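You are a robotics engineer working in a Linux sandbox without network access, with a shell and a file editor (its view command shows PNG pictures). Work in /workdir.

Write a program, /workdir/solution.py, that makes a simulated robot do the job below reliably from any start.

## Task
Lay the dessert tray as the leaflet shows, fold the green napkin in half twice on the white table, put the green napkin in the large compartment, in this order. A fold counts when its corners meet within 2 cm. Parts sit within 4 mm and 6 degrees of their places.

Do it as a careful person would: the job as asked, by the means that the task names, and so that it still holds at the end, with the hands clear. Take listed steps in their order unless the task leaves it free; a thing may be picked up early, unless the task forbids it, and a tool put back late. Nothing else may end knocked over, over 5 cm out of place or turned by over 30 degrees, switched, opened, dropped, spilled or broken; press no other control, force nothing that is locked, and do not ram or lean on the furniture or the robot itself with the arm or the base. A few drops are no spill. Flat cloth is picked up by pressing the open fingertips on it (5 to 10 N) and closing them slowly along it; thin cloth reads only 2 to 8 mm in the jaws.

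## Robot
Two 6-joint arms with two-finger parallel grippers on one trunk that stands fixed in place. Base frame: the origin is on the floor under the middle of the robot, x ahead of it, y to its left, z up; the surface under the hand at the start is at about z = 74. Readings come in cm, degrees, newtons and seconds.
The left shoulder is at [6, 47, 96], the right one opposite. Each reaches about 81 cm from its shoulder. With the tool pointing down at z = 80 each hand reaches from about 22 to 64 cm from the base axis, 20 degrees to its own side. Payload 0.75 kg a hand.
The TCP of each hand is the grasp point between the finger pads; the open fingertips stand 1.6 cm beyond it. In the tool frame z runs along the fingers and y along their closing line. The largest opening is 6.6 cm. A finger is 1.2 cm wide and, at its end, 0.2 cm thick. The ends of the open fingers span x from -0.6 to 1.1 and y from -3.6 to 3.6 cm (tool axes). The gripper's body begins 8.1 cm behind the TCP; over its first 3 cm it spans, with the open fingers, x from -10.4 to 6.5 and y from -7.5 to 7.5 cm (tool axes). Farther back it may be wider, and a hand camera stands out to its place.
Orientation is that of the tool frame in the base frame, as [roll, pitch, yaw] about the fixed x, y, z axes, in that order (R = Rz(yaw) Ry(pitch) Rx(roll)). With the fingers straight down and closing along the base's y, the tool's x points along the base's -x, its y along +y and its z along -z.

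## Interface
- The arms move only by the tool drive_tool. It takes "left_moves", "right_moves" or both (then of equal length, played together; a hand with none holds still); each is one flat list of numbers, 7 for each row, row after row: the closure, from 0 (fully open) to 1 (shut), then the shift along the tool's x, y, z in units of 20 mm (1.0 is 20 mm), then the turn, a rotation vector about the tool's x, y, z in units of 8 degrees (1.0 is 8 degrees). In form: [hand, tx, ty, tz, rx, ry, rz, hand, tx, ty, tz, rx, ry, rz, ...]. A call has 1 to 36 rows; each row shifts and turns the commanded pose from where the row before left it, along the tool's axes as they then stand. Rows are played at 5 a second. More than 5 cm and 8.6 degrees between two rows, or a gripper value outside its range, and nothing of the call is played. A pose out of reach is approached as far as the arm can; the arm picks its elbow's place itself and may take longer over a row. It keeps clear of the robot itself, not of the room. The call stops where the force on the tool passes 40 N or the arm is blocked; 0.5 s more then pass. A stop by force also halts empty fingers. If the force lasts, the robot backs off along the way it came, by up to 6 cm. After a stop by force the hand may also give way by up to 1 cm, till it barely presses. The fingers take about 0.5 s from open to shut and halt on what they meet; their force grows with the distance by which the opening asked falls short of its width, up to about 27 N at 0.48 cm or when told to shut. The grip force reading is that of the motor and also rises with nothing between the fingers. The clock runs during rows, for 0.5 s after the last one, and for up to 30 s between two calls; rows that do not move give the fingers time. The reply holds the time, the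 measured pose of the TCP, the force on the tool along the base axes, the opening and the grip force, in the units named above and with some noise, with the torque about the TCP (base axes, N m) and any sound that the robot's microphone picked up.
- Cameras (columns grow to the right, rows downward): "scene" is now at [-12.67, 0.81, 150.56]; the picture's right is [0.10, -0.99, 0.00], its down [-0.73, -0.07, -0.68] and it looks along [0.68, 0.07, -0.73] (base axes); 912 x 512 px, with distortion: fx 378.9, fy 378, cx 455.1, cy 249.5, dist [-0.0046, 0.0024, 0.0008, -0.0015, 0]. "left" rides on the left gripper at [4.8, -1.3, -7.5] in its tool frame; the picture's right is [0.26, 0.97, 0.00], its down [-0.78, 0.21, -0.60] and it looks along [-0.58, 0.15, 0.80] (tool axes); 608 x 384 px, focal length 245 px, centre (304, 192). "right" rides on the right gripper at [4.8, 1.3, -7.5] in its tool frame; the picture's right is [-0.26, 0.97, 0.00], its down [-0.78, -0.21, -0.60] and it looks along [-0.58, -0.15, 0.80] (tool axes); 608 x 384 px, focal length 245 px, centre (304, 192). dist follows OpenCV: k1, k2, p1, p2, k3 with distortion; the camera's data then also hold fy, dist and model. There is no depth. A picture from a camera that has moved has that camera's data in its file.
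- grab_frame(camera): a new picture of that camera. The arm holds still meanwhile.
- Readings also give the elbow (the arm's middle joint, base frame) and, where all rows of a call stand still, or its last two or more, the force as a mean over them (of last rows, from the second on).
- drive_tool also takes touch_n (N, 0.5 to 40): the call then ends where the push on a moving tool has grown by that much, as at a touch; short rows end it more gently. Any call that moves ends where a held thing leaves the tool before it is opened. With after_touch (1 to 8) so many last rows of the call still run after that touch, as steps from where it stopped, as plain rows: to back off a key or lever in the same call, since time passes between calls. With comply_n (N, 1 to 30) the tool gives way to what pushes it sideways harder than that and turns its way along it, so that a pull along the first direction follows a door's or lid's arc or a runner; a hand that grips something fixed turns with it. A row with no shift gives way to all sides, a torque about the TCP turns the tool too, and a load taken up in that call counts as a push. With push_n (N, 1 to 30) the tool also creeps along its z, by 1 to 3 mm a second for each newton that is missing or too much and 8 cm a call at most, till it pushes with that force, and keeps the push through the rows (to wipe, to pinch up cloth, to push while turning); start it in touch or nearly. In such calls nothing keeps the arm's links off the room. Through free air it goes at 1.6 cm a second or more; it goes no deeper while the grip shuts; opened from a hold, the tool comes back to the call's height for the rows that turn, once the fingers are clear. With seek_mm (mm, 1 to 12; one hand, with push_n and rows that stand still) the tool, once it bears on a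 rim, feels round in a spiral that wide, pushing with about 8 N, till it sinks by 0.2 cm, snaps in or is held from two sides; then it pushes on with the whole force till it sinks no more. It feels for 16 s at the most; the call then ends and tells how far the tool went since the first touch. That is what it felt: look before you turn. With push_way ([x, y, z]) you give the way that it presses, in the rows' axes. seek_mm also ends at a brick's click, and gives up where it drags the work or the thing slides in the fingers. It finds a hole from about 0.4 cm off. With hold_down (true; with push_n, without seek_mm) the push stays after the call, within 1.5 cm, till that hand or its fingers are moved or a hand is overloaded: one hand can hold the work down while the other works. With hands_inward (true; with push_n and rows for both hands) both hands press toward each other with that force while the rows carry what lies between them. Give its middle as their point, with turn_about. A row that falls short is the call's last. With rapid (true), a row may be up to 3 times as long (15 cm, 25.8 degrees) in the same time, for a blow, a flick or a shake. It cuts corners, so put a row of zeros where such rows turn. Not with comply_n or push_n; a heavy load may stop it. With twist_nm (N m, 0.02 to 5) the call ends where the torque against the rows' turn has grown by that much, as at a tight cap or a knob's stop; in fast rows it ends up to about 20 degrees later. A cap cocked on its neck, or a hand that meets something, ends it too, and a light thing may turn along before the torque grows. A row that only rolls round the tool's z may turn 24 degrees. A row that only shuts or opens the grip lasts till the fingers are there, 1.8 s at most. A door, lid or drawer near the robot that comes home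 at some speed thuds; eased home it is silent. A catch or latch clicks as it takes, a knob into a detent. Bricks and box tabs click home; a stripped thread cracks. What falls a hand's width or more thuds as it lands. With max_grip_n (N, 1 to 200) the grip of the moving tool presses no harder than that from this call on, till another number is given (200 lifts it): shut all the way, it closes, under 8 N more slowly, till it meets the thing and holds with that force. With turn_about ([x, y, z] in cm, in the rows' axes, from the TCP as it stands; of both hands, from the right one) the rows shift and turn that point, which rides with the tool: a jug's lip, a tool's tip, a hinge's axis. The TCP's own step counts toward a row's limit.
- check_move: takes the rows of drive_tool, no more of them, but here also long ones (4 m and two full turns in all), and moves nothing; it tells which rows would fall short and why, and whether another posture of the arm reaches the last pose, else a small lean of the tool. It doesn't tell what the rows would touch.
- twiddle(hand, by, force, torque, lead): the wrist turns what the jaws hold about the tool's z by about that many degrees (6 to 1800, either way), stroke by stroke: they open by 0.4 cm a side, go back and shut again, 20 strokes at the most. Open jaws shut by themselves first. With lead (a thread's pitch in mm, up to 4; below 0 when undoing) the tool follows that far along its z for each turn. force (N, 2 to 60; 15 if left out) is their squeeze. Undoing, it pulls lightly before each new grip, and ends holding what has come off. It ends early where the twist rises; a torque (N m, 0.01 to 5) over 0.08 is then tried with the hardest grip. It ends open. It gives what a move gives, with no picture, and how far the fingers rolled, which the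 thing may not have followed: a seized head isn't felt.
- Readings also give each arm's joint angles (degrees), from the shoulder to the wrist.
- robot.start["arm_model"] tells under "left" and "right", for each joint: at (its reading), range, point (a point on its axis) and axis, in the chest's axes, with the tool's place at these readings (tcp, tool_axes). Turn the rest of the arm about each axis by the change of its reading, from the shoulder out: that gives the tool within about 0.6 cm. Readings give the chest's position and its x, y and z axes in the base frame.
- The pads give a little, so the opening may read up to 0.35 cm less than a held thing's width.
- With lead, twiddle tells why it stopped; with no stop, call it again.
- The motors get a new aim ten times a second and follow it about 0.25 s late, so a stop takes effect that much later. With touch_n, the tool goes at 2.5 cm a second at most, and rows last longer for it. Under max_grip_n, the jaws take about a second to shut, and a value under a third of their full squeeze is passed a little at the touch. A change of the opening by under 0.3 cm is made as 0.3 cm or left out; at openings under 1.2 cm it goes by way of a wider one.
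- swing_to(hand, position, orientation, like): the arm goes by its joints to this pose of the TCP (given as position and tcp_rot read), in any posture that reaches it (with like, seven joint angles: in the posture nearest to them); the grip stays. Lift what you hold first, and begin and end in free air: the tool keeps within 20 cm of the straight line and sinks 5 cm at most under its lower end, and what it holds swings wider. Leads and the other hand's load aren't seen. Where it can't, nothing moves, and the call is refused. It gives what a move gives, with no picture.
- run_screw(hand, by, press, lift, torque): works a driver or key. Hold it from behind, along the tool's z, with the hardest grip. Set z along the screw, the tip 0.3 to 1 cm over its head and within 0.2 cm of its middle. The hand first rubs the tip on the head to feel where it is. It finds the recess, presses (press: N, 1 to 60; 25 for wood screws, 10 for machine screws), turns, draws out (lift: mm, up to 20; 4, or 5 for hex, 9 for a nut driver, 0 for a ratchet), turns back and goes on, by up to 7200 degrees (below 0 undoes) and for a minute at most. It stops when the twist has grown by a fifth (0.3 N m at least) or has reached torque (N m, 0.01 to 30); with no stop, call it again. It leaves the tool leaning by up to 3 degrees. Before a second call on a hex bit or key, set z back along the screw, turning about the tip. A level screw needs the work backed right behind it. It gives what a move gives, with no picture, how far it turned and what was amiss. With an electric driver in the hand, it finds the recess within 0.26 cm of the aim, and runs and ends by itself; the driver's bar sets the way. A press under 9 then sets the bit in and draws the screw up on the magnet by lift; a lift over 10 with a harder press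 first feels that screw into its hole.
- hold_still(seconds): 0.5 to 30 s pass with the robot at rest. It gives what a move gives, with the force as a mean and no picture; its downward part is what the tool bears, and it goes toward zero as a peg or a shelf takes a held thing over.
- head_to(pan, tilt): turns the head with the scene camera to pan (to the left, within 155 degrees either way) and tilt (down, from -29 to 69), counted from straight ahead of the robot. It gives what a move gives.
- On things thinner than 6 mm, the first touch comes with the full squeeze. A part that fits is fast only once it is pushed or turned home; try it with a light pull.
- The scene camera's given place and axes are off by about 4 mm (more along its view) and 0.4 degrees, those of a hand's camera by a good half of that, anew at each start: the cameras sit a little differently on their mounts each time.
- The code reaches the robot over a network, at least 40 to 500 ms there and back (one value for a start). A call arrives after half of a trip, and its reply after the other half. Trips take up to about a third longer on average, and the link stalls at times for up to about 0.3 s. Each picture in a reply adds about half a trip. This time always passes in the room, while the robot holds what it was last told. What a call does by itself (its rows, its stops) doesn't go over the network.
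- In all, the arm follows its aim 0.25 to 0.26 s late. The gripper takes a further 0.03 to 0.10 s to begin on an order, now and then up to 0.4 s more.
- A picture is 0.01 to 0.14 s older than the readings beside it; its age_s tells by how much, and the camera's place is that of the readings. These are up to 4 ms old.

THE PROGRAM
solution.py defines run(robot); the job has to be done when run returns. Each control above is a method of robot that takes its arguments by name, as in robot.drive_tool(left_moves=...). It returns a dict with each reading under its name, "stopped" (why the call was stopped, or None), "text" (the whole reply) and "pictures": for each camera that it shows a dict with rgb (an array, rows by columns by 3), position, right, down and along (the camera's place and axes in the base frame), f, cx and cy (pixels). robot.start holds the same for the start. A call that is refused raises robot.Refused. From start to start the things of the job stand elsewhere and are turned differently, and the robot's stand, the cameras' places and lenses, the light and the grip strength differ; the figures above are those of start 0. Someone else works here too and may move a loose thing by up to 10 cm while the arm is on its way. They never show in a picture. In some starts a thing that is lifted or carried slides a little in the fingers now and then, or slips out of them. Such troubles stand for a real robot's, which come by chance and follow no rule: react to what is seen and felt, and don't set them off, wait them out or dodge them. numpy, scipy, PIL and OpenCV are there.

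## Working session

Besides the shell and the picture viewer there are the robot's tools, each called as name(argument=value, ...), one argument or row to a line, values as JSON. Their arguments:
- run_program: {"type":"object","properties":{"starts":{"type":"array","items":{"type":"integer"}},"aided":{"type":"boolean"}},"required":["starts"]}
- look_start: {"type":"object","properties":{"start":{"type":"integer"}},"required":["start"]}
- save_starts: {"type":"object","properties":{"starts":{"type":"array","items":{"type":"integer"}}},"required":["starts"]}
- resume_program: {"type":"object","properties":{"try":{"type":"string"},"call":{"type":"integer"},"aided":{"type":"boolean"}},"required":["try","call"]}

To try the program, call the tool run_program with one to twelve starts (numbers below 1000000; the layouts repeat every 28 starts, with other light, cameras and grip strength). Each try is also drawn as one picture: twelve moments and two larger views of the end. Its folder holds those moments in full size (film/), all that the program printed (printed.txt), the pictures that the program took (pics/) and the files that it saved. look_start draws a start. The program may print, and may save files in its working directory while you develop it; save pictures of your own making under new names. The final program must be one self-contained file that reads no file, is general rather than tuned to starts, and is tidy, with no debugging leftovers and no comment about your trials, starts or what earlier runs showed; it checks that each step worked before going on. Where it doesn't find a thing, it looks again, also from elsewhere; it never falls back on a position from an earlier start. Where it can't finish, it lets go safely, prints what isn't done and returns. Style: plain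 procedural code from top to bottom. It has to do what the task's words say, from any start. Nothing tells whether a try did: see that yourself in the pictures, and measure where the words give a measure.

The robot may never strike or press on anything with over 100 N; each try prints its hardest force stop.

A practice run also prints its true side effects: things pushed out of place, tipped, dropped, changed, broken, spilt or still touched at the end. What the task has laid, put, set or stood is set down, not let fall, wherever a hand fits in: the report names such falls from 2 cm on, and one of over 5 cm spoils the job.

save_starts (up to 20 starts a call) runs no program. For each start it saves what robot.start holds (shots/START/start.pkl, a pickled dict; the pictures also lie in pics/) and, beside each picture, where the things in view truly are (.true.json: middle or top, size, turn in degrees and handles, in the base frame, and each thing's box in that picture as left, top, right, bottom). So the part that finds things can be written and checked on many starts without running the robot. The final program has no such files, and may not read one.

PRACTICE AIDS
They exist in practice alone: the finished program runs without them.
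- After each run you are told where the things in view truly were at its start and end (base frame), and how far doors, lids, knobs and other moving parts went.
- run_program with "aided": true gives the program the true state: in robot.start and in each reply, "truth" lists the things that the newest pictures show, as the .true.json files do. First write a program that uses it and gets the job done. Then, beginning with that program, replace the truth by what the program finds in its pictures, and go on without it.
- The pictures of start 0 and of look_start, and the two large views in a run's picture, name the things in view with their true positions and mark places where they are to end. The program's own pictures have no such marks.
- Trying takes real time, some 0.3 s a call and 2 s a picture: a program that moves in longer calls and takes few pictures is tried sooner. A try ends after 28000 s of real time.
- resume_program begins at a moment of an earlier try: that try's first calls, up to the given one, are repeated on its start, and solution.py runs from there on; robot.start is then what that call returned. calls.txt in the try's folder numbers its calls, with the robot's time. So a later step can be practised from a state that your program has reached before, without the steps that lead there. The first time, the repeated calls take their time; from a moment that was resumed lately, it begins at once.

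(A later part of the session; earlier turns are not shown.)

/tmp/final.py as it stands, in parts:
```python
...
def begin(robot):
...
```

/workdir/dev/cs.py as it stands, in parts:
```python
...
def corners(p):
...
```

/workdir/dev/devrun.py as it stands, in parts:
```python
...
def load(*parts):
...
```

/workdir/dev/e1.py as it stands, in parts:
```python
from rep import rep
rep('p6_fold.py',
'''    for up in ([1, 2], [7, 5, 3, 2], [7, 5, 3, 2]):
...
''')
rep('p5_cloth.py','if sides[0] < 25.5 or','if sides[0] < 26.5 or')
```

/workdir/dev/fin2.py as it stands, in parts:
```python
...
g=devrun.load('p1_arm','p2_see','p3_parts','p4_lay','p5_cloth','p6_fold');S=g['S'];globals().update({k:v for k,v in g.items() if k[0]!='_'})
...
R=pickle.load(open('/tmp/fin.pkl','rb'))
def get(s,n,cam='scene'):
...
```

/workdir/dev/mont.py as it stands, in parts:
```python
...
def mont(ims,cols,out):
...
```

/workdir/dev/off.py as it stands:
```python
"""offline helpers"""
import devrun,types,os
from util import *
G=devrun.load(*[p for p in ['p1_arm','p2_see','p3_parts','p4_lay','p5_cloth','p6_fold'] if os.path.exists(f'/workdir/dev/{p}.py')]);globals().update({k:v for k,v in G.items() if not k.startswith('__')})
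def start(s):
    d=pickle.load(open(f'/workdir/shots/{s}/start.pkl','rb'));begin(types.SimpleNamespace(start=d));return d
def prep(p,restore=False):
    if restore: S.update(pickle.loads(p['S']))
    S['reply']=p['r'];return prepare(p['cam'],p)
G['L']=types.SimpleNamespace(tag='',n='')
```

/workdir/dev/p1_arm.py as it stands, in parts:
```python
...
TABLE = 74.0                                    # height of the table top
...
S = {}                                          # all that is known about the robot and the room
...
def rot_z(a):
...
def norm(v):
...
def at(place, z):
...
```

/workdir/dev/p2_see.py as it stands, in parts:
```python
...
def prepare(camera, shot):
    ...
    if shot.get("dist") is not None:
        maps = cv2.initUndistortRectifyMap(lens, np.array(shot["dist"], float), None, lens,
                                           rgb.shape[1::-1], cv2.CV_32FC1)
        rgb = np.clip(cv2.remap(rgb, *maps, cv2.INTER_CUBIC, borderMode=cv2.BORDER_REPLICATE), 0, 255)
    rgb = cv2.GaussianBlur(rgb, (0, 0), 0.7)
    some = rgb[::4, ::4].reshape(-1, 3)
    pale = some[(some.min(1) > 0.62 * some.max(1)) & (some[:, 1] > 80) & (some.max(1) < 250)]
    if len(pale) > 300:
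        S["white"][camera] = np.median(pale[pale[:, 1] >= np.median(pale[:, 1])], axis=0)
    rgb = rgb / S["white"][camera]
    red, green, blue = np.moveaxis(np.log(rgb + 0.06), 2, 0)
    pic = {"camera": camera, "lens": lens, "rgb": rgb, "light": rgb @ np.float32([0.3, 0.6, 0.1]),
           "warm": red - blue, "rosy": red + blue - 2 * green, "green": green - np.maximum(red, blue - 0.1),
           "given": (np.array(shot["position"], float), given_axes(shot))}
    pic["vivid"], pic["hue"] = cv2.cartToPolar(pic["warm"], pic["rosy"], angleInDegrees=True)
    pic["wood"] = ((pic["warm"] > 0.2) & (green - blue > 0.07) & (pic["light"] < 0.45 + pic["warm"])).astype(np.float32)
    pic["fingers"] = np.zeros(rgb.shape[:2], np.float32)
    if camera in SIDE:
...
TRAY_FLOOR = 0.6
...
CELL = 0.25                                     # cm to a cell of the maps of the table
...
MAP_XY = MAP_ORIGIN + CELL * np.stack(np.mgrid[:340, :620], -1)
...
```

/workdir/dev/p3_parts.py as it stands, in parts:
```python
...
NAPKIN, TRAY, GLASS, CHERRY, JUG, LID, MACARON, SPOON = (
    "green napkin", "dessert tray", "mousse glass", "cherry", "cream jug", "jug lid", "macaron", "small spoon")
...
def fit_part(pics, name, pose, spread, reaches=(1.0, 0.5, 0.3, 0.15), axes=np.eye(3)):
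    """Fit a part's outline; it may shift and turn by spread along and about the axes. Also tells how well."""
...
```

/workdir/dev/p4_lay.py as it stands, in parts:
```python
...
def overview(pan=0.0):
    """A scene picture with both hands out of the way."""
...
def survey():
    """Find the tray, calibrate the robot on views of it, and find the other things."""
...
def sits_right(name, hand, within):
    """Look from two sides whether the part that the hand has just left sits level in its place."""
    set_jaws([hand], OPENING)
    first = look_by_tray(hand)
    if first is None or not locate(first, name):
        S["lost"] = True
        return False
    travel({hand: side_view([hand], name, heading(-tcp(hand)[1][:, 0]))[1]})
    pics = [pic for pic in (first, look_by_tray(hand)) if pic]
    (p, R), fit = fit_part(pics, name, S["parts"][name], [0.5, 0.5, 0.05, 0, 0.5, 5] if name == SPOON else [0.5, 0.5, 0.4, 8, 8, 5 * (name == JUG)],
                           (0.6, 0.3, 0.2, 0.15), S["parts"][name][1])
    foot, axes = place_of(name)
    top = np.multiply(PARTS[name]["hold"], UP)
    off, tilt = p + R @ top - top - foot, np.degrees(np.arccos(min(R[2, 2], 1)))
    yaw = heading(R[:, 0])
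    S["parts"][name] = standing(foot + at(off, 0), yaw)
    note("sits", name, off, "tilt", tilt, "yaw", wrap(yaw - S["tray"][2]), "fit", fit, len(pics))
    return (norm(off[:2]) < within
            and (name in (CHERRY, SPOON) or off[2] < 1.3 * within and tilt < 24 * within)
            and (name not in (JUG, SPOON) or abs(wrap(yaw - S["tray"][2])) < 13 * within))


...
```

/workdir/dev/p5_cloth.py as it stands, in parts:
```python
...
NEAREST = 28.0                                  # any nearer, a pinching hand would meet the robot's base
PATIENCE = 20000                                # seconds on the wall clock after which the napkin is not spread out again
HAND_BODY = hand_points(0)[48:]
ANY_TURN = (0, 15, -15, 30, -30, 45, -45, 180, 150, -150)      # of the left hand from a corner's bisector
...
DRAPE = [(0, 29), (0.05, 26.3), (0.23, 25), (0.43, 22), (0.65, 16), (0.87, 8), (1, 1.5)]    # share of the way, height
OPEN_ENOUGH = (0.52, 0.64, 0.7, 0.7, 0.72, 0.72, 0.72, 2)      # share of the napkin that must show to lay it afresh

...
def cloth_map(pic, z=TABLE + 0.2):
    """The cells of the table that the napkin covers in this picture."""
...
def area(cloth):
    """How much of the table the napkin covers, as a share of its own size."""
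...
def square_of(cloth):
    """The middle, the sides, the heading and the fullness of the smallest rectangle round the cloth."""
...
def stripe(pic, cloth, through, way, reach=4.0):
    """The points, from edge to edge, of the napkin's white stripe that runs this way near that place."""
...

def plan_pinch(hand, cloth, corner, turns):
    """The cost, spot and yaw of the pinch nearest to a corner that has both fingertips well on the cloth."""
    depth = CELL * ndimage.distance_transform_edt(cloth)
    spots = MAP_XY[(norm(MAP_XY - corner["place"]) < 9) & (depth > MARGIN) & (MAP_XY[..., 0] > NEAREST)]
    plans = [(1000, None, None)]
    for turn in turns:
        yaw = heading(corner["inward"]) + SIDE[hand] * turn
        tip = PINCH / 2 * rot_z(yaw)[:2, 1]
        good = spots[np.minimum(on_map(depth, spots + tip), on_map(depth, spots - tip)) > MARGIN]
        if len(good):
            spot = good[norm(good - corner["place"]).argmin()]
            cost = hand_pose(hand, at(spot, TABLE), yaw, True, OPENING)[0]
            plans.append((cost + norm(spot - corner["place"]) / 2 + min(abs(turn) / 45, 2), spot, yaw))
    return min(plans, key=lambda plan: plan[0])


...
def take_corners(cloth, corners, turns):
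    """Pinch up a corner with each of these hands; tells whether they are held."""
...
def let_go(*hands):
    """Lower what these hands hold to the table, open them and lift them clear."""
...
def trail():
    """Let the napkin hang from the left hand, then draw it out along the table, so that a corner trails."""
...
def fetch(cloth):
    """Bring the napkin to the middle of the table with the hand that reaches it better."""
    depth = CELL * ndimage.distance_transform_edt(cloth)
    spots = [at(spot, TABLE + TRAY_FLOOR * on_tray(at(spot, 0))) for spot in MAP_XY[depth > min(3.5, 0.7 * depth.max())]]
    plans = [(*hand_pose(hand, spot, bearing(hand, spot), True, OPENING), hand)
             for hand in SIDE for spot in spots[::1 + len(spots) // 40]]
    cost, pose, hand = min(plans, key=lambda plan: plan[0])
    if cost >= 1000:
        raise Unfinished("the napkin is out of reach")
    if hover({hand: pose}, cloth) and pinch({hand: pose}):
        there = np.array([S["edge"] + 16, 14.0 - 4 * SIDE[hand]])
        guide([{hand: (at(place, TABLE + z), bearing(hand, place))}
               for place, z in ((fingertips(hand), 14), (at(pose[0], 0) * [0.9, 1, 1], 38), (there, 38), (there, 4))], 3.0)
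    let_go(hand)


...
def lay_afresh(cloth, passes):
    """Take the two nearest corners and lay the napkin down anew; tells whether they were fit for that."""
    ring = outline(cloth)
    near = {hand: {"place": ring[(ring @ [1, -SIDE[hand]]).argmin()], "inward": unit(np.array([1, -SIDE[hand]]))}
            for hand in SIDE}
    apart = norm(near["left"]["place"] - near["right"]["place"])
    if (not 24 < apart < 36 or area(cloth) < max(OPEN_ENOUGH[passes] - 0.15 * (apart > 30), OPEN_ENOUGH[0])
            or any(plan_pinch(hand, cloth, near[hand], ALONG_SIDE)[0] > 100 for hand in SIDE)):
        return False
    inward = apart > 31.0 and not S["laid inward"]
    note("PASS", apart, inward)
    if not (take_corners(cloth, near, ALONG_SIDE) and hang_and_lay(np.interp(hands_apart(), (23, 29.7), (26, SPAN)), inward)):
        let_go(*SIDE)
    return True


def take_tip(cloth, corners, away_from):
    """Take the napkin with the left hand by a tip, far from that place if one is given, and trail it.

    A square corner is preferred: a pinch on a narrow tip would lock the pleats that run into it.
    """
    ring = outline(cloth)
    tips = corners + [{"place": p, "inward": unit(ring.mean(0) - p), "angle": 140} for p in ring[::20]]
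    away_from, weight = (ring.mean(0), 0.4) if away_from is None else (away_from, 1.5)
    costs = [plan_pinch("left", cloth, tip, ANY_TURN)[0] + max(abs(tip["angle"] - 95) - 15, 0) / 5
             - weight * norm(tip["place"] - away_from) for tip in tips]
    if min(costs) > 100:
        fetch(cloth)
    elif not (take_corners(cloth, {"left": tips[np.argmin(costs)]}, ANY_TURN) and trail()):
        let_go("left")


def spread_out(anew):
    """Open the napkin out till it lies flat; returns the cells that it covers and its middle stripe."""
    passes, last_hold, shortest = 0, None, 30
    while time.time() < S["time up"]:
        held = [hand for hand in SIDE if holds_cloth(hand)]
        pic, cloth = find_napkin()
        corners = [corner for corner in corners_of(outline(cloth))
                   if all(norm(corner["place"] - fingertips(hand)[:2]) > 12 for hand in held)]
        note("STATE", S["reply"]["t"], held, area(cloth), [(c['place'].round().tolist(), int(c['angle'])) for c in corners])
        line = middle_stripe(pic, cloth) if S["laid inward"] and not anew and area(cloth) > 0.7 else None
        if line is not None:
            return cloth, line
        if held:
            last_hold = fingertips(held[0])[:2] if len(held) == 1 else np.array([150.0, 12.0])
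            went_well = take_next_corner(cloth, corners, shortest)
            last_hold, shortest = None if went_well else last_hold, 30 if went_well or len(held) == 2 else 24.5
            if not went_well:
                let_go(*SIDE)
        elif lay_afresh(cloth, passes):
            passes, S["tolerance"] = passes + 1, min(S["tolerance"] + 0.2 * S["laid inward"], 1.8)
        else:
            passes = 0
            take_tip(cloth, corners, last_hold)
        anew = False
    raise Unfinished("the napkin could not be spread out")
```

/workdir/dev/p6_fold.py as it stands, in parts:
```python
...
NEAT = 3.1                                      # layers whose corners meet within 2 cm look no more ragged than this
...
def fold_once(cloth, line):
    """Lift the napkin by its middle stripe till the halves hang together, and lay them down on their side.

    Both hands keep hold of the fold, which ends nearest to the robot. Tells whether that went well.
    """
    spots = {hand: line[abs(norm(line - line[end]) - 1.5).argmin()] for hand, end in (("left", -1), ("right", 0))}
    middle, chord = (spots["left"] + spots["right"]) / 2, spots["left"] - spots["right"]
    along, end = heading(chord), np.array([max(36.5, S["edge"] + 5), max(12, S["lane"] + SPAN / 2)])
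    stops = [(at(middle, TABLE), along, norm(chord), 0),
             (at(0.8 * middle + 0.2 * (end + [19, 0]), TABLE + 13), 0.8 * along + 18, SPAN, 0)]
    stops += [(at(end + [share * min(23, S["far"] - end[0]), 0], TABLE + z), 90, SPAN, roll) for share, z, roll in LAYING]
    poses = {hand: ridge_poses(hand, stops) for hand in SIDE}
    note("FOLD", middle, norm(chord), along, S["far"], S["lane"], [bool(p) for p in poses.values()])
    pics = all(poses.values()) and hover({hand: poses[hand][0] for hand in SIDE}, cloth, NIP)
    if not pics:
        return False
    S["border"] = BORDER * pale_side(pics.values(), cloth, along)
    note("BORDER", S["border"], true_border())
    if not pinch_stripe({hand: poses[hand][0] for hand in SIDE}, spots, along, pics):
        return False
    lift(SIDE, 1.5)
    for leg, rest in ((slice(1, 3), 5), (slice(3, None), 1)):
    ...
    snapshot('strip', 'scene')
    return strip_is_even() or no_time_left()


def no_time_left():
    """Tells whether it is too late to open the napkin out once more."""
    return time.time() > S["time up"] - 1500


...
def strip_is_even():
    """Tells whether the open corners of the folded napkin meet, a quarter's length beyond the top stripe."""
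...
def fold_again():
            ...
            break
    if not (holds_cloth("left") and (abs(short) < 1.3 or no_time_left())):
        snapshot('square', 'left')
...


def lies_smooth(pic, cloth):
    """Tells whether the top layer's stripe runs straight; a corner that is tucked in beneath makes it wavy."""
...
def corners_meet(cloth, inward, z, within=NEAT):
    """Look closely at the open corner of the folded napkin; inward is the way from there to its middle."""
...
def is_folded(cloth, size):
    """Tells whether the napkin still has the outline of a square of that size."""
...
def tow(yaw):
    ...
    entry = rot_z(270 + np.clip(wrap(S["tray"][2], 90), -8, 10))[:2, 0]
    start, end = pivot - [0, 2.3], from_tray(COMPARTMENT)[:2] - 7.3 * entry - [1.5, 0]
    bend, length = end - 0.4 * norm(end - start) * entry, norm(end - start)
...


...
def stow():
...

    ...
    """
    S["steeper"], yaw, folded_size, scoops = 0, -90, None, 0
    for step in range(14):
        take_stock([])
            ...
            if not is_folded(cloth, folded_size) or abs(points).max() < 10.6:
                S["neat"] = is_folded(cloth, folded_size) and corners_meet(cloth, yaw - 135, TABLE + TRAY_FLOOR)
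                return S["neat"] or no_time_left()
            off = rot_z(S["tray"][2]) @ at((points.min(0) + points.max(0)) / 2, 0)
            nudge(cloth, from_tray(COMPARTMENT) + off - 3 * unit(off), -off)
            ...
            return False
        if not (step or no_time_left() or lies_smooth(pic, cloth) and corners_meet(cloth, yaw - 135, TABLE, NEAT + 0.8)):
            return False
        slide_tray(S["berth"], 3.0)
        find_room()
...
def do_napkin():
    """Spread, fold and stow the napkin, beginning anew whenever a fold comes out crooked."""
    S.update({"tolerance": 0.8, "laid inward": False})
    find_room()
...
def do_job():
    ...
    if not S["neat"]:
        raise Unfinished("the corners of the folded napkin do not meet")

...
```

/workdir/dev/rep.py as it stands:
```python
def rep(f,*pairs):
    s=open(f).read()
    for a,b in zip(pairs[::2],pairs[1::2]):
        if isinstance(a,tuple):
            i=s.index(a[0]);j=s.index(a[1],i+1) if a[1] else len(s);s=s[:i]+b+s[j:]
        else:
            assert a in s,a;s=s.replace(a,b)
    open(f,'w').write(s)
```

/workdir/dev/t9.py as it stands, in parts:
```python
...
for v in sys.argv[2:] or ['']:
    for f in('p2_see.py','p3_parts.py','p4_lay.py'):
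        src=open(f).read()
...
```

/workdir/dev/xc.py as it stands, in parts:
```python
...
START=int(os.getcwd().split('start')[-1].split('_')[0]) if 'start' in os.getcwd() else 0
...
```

```bash
cd /workdir/dev; grep -n 'white' p1_arm.py p2_see.py p3_parts.py | head -6; mkdir -p bak/0236; cp p?_*.py bak/0236/; cat > e2.py <<'EOF'
from rep import rep
rep('p2_see.py',
'''        S["white"][camera] = np.median(pale[pale[:, 1] >= np.median(pale[:, 1])], axis=0)
''','''        white = np.median(pale[pale[:, 1] >= np.median(pale[:, 1])], axis=0)
        if white[1] < 1.1 * max(white[0], white[2]):    # beside an overexposed table, the palest thing is the napkin
            S["white"][camera] = white
''')
rep('p5_cloth.py',
'PATIENCE = 20000 ','PATIENCE = 24500 ',
'OPEN_ENOUGH = (0.52, 0.64, 0.7, 0.7, 0.72, 0.72, 0.72, 2)      # share of the napkin that must show to lay it afresh',
'OPEN_ENOUGH = [0.52, 0.64] + 8 * [0.7] + [np.inf]       # share of the napkin that must show to lay it afresh, pass by pass',
'''def plan_pinch(hand, cloth, corner, turns):
    """The cost, spot and yaw of the pinch nearest to a corner that has both fingertips well on the cloth."""
    depth = CELL * ndimage.distance_transform_edt(cloth)
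''','''def depth_in(cloth):
    """How far each cell lies inside the part of the cloth that has the table under it."""
    return CELL * ndimage.distance_transform_edt(cloth & (MAP_XY[..., 0] > S["edge"]))


def plan_pinch(hand, cloth, corner, turns):
    """The cost, spot and yaw of the pinch nearest to a corner that has both fingertips well on the cloth."""
    depth = depth_in(cloth)
''',
'''    depth = CELL * ndimage.distance_transform_edt(cloth)
    spots = [at(''','''    depth = depth_in(cloth)
    spots = [at(''',
'''    cost, pose, hand = min(plans, key=lambda plan: plan[0])
''','''    cost, pose, hand = min(plans, key=lambda plan: plan[0], default=(1000, None, None))
''',
'''    if (not 24 < apart < 36 or area(cloth) < max(OPEN_ENOUGH[passes] - 0.15 * (apart > 30), OPEN_ENOUGH[0])
''','''    whole_edge = passes > 0 and apart > 30
    if (not 24 < apart < 36 or area(cloth) < max(OPEN_ENOUGH[passes] - 0.25 * whole_edge, 0.45)
''',
'''             - weight * norm(tip["place"] - away_from) for tip in tips]
    if min(costs) > 100:
        fetch(cloth)
    elif not (take_corners(cloth, {"left": tips[np.argmin(costs)]}, ANY_TURN) and trail()):
        let_go("left")
''','''             + 6 * sum(norm(tip["place"] - place) < 5 for place in S["missed"])
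             - weight * norm(tip["place"] - away_from) for tip in tips]
    best, missed = tips[np.argmin(costs)], []
    if min(costs) > 100:
        fetch(cloth)
    elif not (take_corners(cloth, {"left": best}, ANY_TURN) and trail()):
        missed = S["missed"] + [best["place"]]
        let_go("left")
    S["missed"] = missed
''')
rep('p6_fold.py',
'return strip_is_even() or no_time_left()','return strip_is_even() or running_late(0.5)',
'''def no_time_left():
    """Tells whether it is too late to open the napkin out once more."""
    return time.time() > S["time up"] - 1500
''','''def running_late(share=0.08):
    """Tells whether only that share of the time is left, so that a doubtful fold is better kept than opened out."""
    return time.time() > S["time up"] - share * PATIENCE
''',
'abs(short) < 1.3 or no_time_left()','abs(short) < 1.3 or running_late()',
'''    S["steeper"], yaw, folded_size, scoops = 0, -90, None, 0
''','''    S["steeper"], yaw, folded_size, scoops, neat = 0, -90, None, 0, False
''',
'''                S["neat"] = is_folded(cloth, folded_size) and corners_meet(cloth, yaw - 135, TABLE + TRAY_FLOOR)
                return S["neat"] or no_time_left()
''','''                S["neat"] = neat and is_folded(cloth, folded_size) and corners_meet(cloth, yaw - 135, TABLE + TRAY_FLOOR)
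                return S["neat"] or running_late()
''',
'''        if not (step or no_time_left() or lies_smooth(pic, cloth) and corners_meet(cloth, yaw - 135, TABLE, NEAT + 0.8)):
            return False
''','''        if step == 0:
            neat = lies_smooth(pic, cloth) and corners_meet(cloth, yaw - 135, TABLE, NEAT + 0.8)
        if not (neat or running_late()):
            return False
''',
'- 7.3 * entry','- 6.4 * entry',
'S.update({"tolerance": 0.8, "laid inward": False})','S.update({"tolerance": 0.8, "laid inward": False, "missed": []})',
'"the corners of the folded napkin do not meet"','"the corners of the folded napkin do not seem to meet"')
rep('p5_cloth.py','"the napkin could not be spread out"','"the napkin is neither folded nor in the large compartment"')
rep('p4_lay.py','''    (p, R), fit = fit_part(pics, name, S["parts"][name], [0.5, 0.5, 0.05, 0, 0.5, 5] if name == SPOON else [0.5, 0.5, 0.4, 8, 8, 5 * (name == JUG)],
                           (0.6, 0.3, 0.2, 0.15), S["parts"][name][1])
''','''    freedom = [0.5, 0.5, 0.05, 0, 0.5, 5] if name == SPOON else [0.5, 0.5, 0.4, 8, 8, 5 * (name == JUG)]
    (p, R), fit = fit_part(pics, name, S["parts"][name], freedom, (0.6, 0.3, 0.2, 0.15), S["parts"][name][1])
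''')
EOF
python e2.py && python build.py; cat > fin3.py <<'EOF'
from fin2 import *
from mont import mont
o=[]
for s in range(101,113):
    last=-99
    for n,im in R[s]:
        f=np.float32(im);a=(f[...,1]>1.15*f[...,2]).sum()/16/33.4**2
        prev=[i for m,i in R[s] if m<n][-1:]
        if prev and .12<a<.32 and (prev[0][100:150,:20].max(2)<70).mean()>.5 and (prev[0][130:165,110:150].max(2)<70).mean()>.3 and (im[100:150,:20].max(2)<70).mean()<.1 and (im[:120].max(2)<50).sum()<400:
            pic=get(s,n+1) if any(m==n+1 for m,_ in R[s]) else get(s,n);N=[];g['note']=lambda *a:N.append(a[1:]);c=cloth_map(pic);lies_smooth(pic,c);print(s,n,np.round(N[0][0],2),square_of(c)[1])
            o.append(cv2.putText(cv2.resize(im[50:170,110:230],(300,300),interpolation=cv2.INTER_CUBIC),f'{s}:{n} {N[0][0]:.2f}',(5,20),0,.6,(0,0,255),2))
o+=[o[0]*0]*(-len(o)%6);mont(o,6,'a.png')
S['white']['left']=np.array([200.,200,200])
for n in (386,403,418,515,944):
    try: p=get(110,n,'left');print(n,S['white']['left'],(p['green']>.12).mean())
    except FileNotFoundError: pass
EOF
timeout 60 python fin3.py; cat y5.py
```

```text
p2_see.py:26:        S["white"][camera] = np.median(pale[pale[:, 1] >= np.median(pale[:, 1])], axis=0)
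p2_see.py:27:    rgb = rgb / S["white"][camera]
p3_parts.py:337:             error={"scene": np.zeros(6)}, white={camera: np.float32([180, 180, 180]) for camera in ("scene", *SIDE)})
unused ['run']
2328 lines, longest 134
101 1075 0.83 [17.51 16.85]
101 1537 0.33 [18.5 17. ]
103 699 0.59 [17.75 17.  ]
104 1224 0.73 [17.75 16.75]
108 1031 0.62 [17.5  16.25]
109 707 0.55 [17.   16.75]
109 878 0.67 [17.78 16.63]
111 489 0.34 [16.8  16.88]
403 [200. 200. 200.] 0.18042848821271928
418 [200. 200. 200.] 0.24659059758771928
515 [200. 200. 200.] 0.2725209018640351
944 [200. 200. 200.] 0.2365551329495614
def main(robot):
    print(time.strftime('%H:%M:%S'))
    if START>=28: return
    quick_start(robot);S['parts']={};take_stock([]);home=S['tray']
    S['parts']={n:standing(from_tray(PARTS[n]['place'])) for n in (GLASS,JUG)}
    S["berth"] = tray_for_napkin(home)
    unturned = tray_pose(from_tray(COMPARTMENT, S["berth"]), home[2])
    slide_tray(unturned);slide_tray(S["berth"], 3.0)
    set_jaws(SIDE, OPENING, max_grip_n=200)
    global NIP
    NIP=4.4 if START in (0,4,7,11,17,23) else 4.9
    S['time up']=time.time()+20000
    do_napkin();note('DONE')
```

View /workdir/dev/a.png

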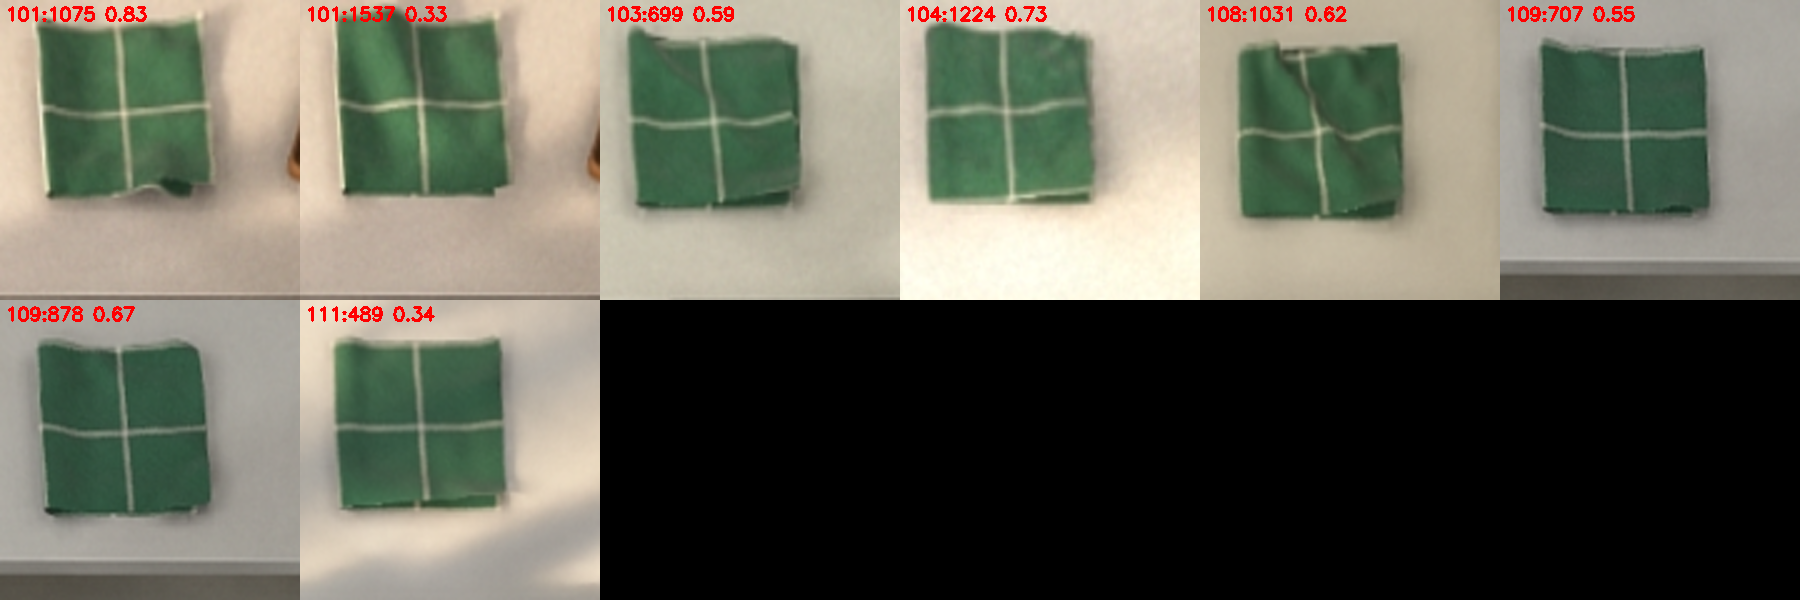

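```bash
cd /workdir/dev; ls -lt /tmp/*.pkl | head -8; ls -t *.py | head -20; grep -l "2\.5" c?.py s?.py w*.py 2>/dev/null; cat sx.py | head -30; cat cs.py | head -30
```

```text
-rw-r--r-- 1 agent agent  129166454 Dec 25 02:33 /tmp/fin.pkl
-rw-r--r-- 1 agent agent  315970657 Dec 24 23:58 /tmp/tri.pkl
-rw-r--r-- 1 agent agent  724307079 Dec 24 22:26 /tmp/cor.pkl
-rw-r--r-- 1 agent agent 1097415846 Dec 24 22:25 /tmp/strips.pkl
fin3.py
p4_lay.py
p5_cloth.py
p6_fold.py
p2_see.py
e2.py
fin2.py
fin.py
tri2.py
tri.py
e1.py
sx.py
sw.py
y6.py
y5.py
p1_arm.py
t11.py
cy.py
pr.py
cx.py
cn.py
cs.py
cu.py
sx.py
from cs import *
import glob
G['note']=lambda *a:0
o=[]
for f in sorted(glob.glob('../runs/0[56]*_start*/out.txt')):
    if f<'../runs/058':continue
    run=f.split('/')[2];lines=open(f).read().split('\n')
    sq=[int(l.split()[0]) for l in lines if '## square' in l]
    if not sq: continue
    P=pics(run,'scene')
    for n in sq:
        Q=[p for p in P if n<p['n']<n+7 and p['r']['left_position'][1]>55]
        if not Q: continue
        p=Q[0];pic=prep(p,True);pic['raw']=bgr(p);K=corners(p);cloth=cloth_map(pic);middle,sides,yaw,_=square_of(cloth)
        im=patch(pic,middle,K,'',11,260);v=[]
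        for w in (0,90):
            line=stripe(pic,cloth,middle,yaw+w,2.5)
            for q in line[::2]: cv2.circle(im,(int((11-q[1]+middle[1])/22*260),int((11-q[0]+middle[0])/22*260)),0,(255,0,0),-1)
            a,b=((line-middle)@rot_z(yaw+w)[:2,:2])[8:-8].T
            v+=[np.ptp(b-np.polyval(np.polyfit(a,b,1),a)),np.ptp(b),np.ptp(b[a<0])]
        g=norm(K[:,None]-K).max()
        cv2.putText(im,f"{run[1:3]}/{run[9:]} gap {g:.1f}",(2,12),0,.45,(0,0,255),1)
        o.append((g,cv2.putText(im,' '.join('%.2f'%x for x in v),(2,255),0,.45,(0,0,0),1)))
o=[i for g,i in sorted(o,key=lambda a:a[0])];o+=[o[0]*0]*(-len(o)%7);mont(o,7,'a.png')
o=[]
for s in (0,5,7,10,12):
    run=f'064_start{s}';ev={int(l.split()[0]):l for l in open(f'../runs/{run}/out.txt') if ' EVEN ' in l}
    P=pics(run)
    for n,l in list(ev.items())[:3]:
        p=[p for p in P if p['n']==n][0];h=p['cam'];b=[q for q in P if q['n']<n and q['cam']==h and q['tag']=='above'][-1]
"""cs.py runs...: corner close-ups at GOAL (right, left) and last SWUNG"""
import sys,re
from off import *
def corners(p):
    t=p['truth'][NAPKIN]
    return np.array([v for k,v in t.items() if 'own_corner' in k][0])
def patch(pic,c,K,label,h=6,w=210):
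    u=np.linspace(h,-h,w);P=np.dstack([c[0]+u[:,None]+0*u,c[1]+u[None]+0*u[:,None],np.full((w,w),74.25)])
    px=project(pic,P).astype(np.float32)
    im=cv2.remap(pic['raw'],px[...,0],px[...,1],cv2.INTER_CUBIC)
    for i,k in enumerate(K):
        q=on_level(pic,project(pic,k),74.25);x,y=(h-(q[1]-c[1]))/(2*h)*w,(h-(q[0]-c[0]))/(2*h)*w
        cv2.circle(im,(int(x),int(y)),3,[(0,0,255),(255,0,255),(255,80,0),(0,200,255)][i],-1)
    return cv2.putText(im,label,(2,12),0,.36,(0,0,0),1)
if __name__=='__main__':
  o=[]
  for run in sys.argv[1:]:
    lines=open(f'/workdir/runs/{run}/out.txt').read().split('\n')
    P={p['n']:p for p in pics(run,'scene')}
    goals=[int(l.split()[0]) for l in lines if ' GOAL ' in l];sw=[int(l.split()[0]) for l in lines if ' SWUNG ' in l]
    for g in goals:
        s=[k for k in sw if g<k<g+14]
        if not s: continue
        for n,ends in ((g,(1,-1)),(s[-1],(0,))):
            p=P[n];pic=prep(p,True);pic['raw']=bgr(p);K=corners(p)
            for e in ends:
                k=K[(K[:,1]-K[:,1].mean())*e>=0]
                o.append(patch(pic,k.mean(0)+[-2.5,2.5*(1 if e<=0 else -1),0],K,f"{run[1:3]}/{run[9:]}:{n} {'SLR'[e]} {norm(k[:,None]-k).max():.1f}"))
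  o+=[o[0]*0]*(-len(o)%9);mont(o,9,'a.png')
```

```bash
cd /workdir/dev; cat > sy.py <<'EOF'
from cs import *
import glob
from multiprocessing import Pool
G['note']=lambda *a:0
def one(f):
    run=f.split('/')[2];sq=[int(l.split()[0]) for l in open(f) if '## square' in l];out=[]
    if not sq: return []
    log=[e for e in pickle.load(open(f'/workdir/runs/{run}/log.pkl','rb')) if e[0]=='pic' and e[1]=='scene']
    for n in sq:
        Q=[e for e in log if n<e[3]['n']<n+7 and e[4]['left_position'][1]>55]
        if not Q: continue
        e=Q[0];p=dict(e[3]);p.update(rgb=cv2.imdecode(p['rgb'],1),cam=e[1],tag=e[2],r=e[4],truth={t['name']:t for t in e[5]})
        pic=prep(p,True);K=corners(p);cloth=cloth_map(pic);middle,sides,yaw,_=square_of(cloth)
        out.append((norm(K[:,None]-K).max(),(stripe(pic,cloth,middle,yaw+90,2.5)-middle)@rot_z(yaw+90)[:2,:2]))
    return out
if __name__=='__main__':
    with Pool(2) as P: D=sum(P.map(one,[f for f in sorted(glob.glob('../runs/0[56]*_start*/out.txt')) if f>'../runs/058']),[])
    for g,l in sorted(D,key=lambda d:d[0]):
        print('%.1f'%g,*['%.2f'%np.ptp(b-np.polyval(np.polyfit(a,b,1),a)) for a,b in [l[8:-k].T for k in (8,16,24,32,48)]])
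EOF
time timeout 80 python sy.py
```

```text
0.9 0.24 0.22 0.20 0.20 0.18
1.1 0.43 0.43 0.35 0.23 0.19
1.2 0.49 0.31 0.19 0.19 0.20
1.3 0.34 0.29 0.27 0.26 0.27
1.4 0.27 0.27 0.27 0.21 0.18
1.5 0.44 0.43 0.43 0.41 0.33
1.8 0.56 0.54 0.51 0.47 0.37
1.9 0.48 0.47 0.45 0.42 0.36
2.1 0.46 0.46 0.45 0.49 0.35
2.3 0.38 0.33 0.34 0.36 0.33
2.6 0.57 0.45 0.43 0.42 0.42
2.6 0.72 0.59 0.38 0.21 0.12
3.1 0.76 0.41 0.21 0.21 0.16
3.2 0.61 0.40 0.28 0.25 0.26
3.4 0.86 0.68 0.42 0.19 0.13
3.5 0.32 0.31 0.32 0.32 0.22
3.6 0.79 0.80 0.58 0.37 0.13
3.8 0.79 0.77 0.79 0.80 0.75
3.8 0.60 0.63 0.68 0.61 0.38
4.3 0.84 0.89 0.89 0.85 0.71
5.8 0.80 0.75 0.81 0.75 0.30
6.1 0.82 0.66 0.59 0.47 0.45
9.9 0.90 0.87 0.78 0.70 0.73
10.0 2.18 1.81 1.42 1.10 1.06
10.7 1.23 1.23 1.22 1.19 1.04
13.4 0.98 0.84 0.68 0.52 0.38
real	0m5.407s
user	0m4.130s
sys	0m3.450s
```

```bash
cd /workdir/dev; grep -n "def quick_start" -A22 xc.py; grep -n "START *=" xc.py; sed -e '/START>=28/d' -e '/NIP/d' y5.py > y7.py; python build.py /workdir/dev/bak/final2.py; MIN=19 python use.py y7
```

```text
34:def quick_start(robot):
35-    begin(robot);S.update(pickle.load(open(f'/workdir/dev/cal/{START}.pkl','rb')))
36-    overview();T=L.truth;S['tray']=np.r_[T[TRAY]['centre'][:2],T[TRAY]['yaw']]
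37-    for k,n in list(enumerate([GLASS,JUG,LID,CHERRY,MACARON,SPOON]))*2:
38-        if k==0 and S['reply']['t']>8: overview()
39-        t=T[n];part=PARTS[n]
40-        if t["centre"][1]<(-20 if k<2 else -14) or t["centre"][1]>60 or on_tray(np.array(t["centre"])): continue
41-        pose=standing(at(t['centre'],TABLE),t['yaw']);o=[]
42-        for hand in SIDE:
43-            for lean in(0,20,40,55,-20,-40):
44-                for turn in ((0,180) if n==SPOON else range(0,360,20)):
45-                    p,R=grasp_pose(n,pose,lean,turn);e=ease(hand,p,R);o.append((abs(lean)/20+4*np.exp(-e/10)+1000*(e<0),hand,p,R))
46-        c,hand,p,R=min(o,key=lambda c:c[0])
47-        park(*[h for h in SIDE if h!=hand])
48-        g=from_tray([(-7,0.5,-7,7.4,7.4,0)[k],(-8.5,-8.5,-15,-15,-8.5,-15)[k],0.8]) if hand=='right' else np.array([62-5*k,82,74.3])
49-        g=g+(p[2]-TABLE)*UP;Q=rot_z(bearing(hand,g)-bearing(hand,p))@R
50-        S['closure'][hand]=0.0
51-        move({hand:[(at(tcp(hand)[0],max(88,tcp(hand)[0][2])),tcp(hand)[1])]+[within_reach(hand,at(q,max(88,q[2])),Z) for q,Z in way(hand,p-7*R[:,2],R)]+[(p,R)]},step=4.5)
52-        grip(hand,20)
53-        move({hand:[within_reach(hand,at(p,88),R),within_reach(hand,at(g,88),Q),within_reach(hand,g,Q)]},step=4.5)
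54-        set_jaws([hand],OPENING)
55-        if hand=='left': t['centre'][1]=80
56-    set_jaws(list(SIDE),OPENING,max_grip_n=200)
2:START=int(os.getcwd().split('start')[-1].split('_')[0]) if 'start' in os.getcwd() else 0
unused ['run']
2328 lines, longest 134
ok ['p1_arm', 'p2_see', 'p3_parts', 'p4_lay', 'p5_cloth', 'p6_fold', 'xc', 'y7']
```

```bash
cd /workdir/dev; python - <<'EOF'
from rep import rep
rep('xc.py',"    begin(robot);S.update(pickle.load(open(f'/workdir/dev/cal/{START}.pkl','rb')))\n    overview();T=","    begin(robot);survey() if START>=28 else S.update(pickle.load(open(f'/workdir/dev/cal/{START}.pkl','rb')))\n    overview();T=")
EOF
MIN=21 python use.py y7; ls cal | tr '\n' ' '
```

```text
ok ['p1_arm', 'p2_see', 'p3_parts', 'p4_lay', 'p5_cloth', 'p6_fold', 'xc', 'y7']
0.pkl 10.pkl 11.pkl 12.pkl 13.pkl 15.pkl 17.pkl 19.pkl 2.pkl 23.pkl 25.pkl 27.pkl 3.pkl 4.pkl 5.pkl 7.pkl 
```

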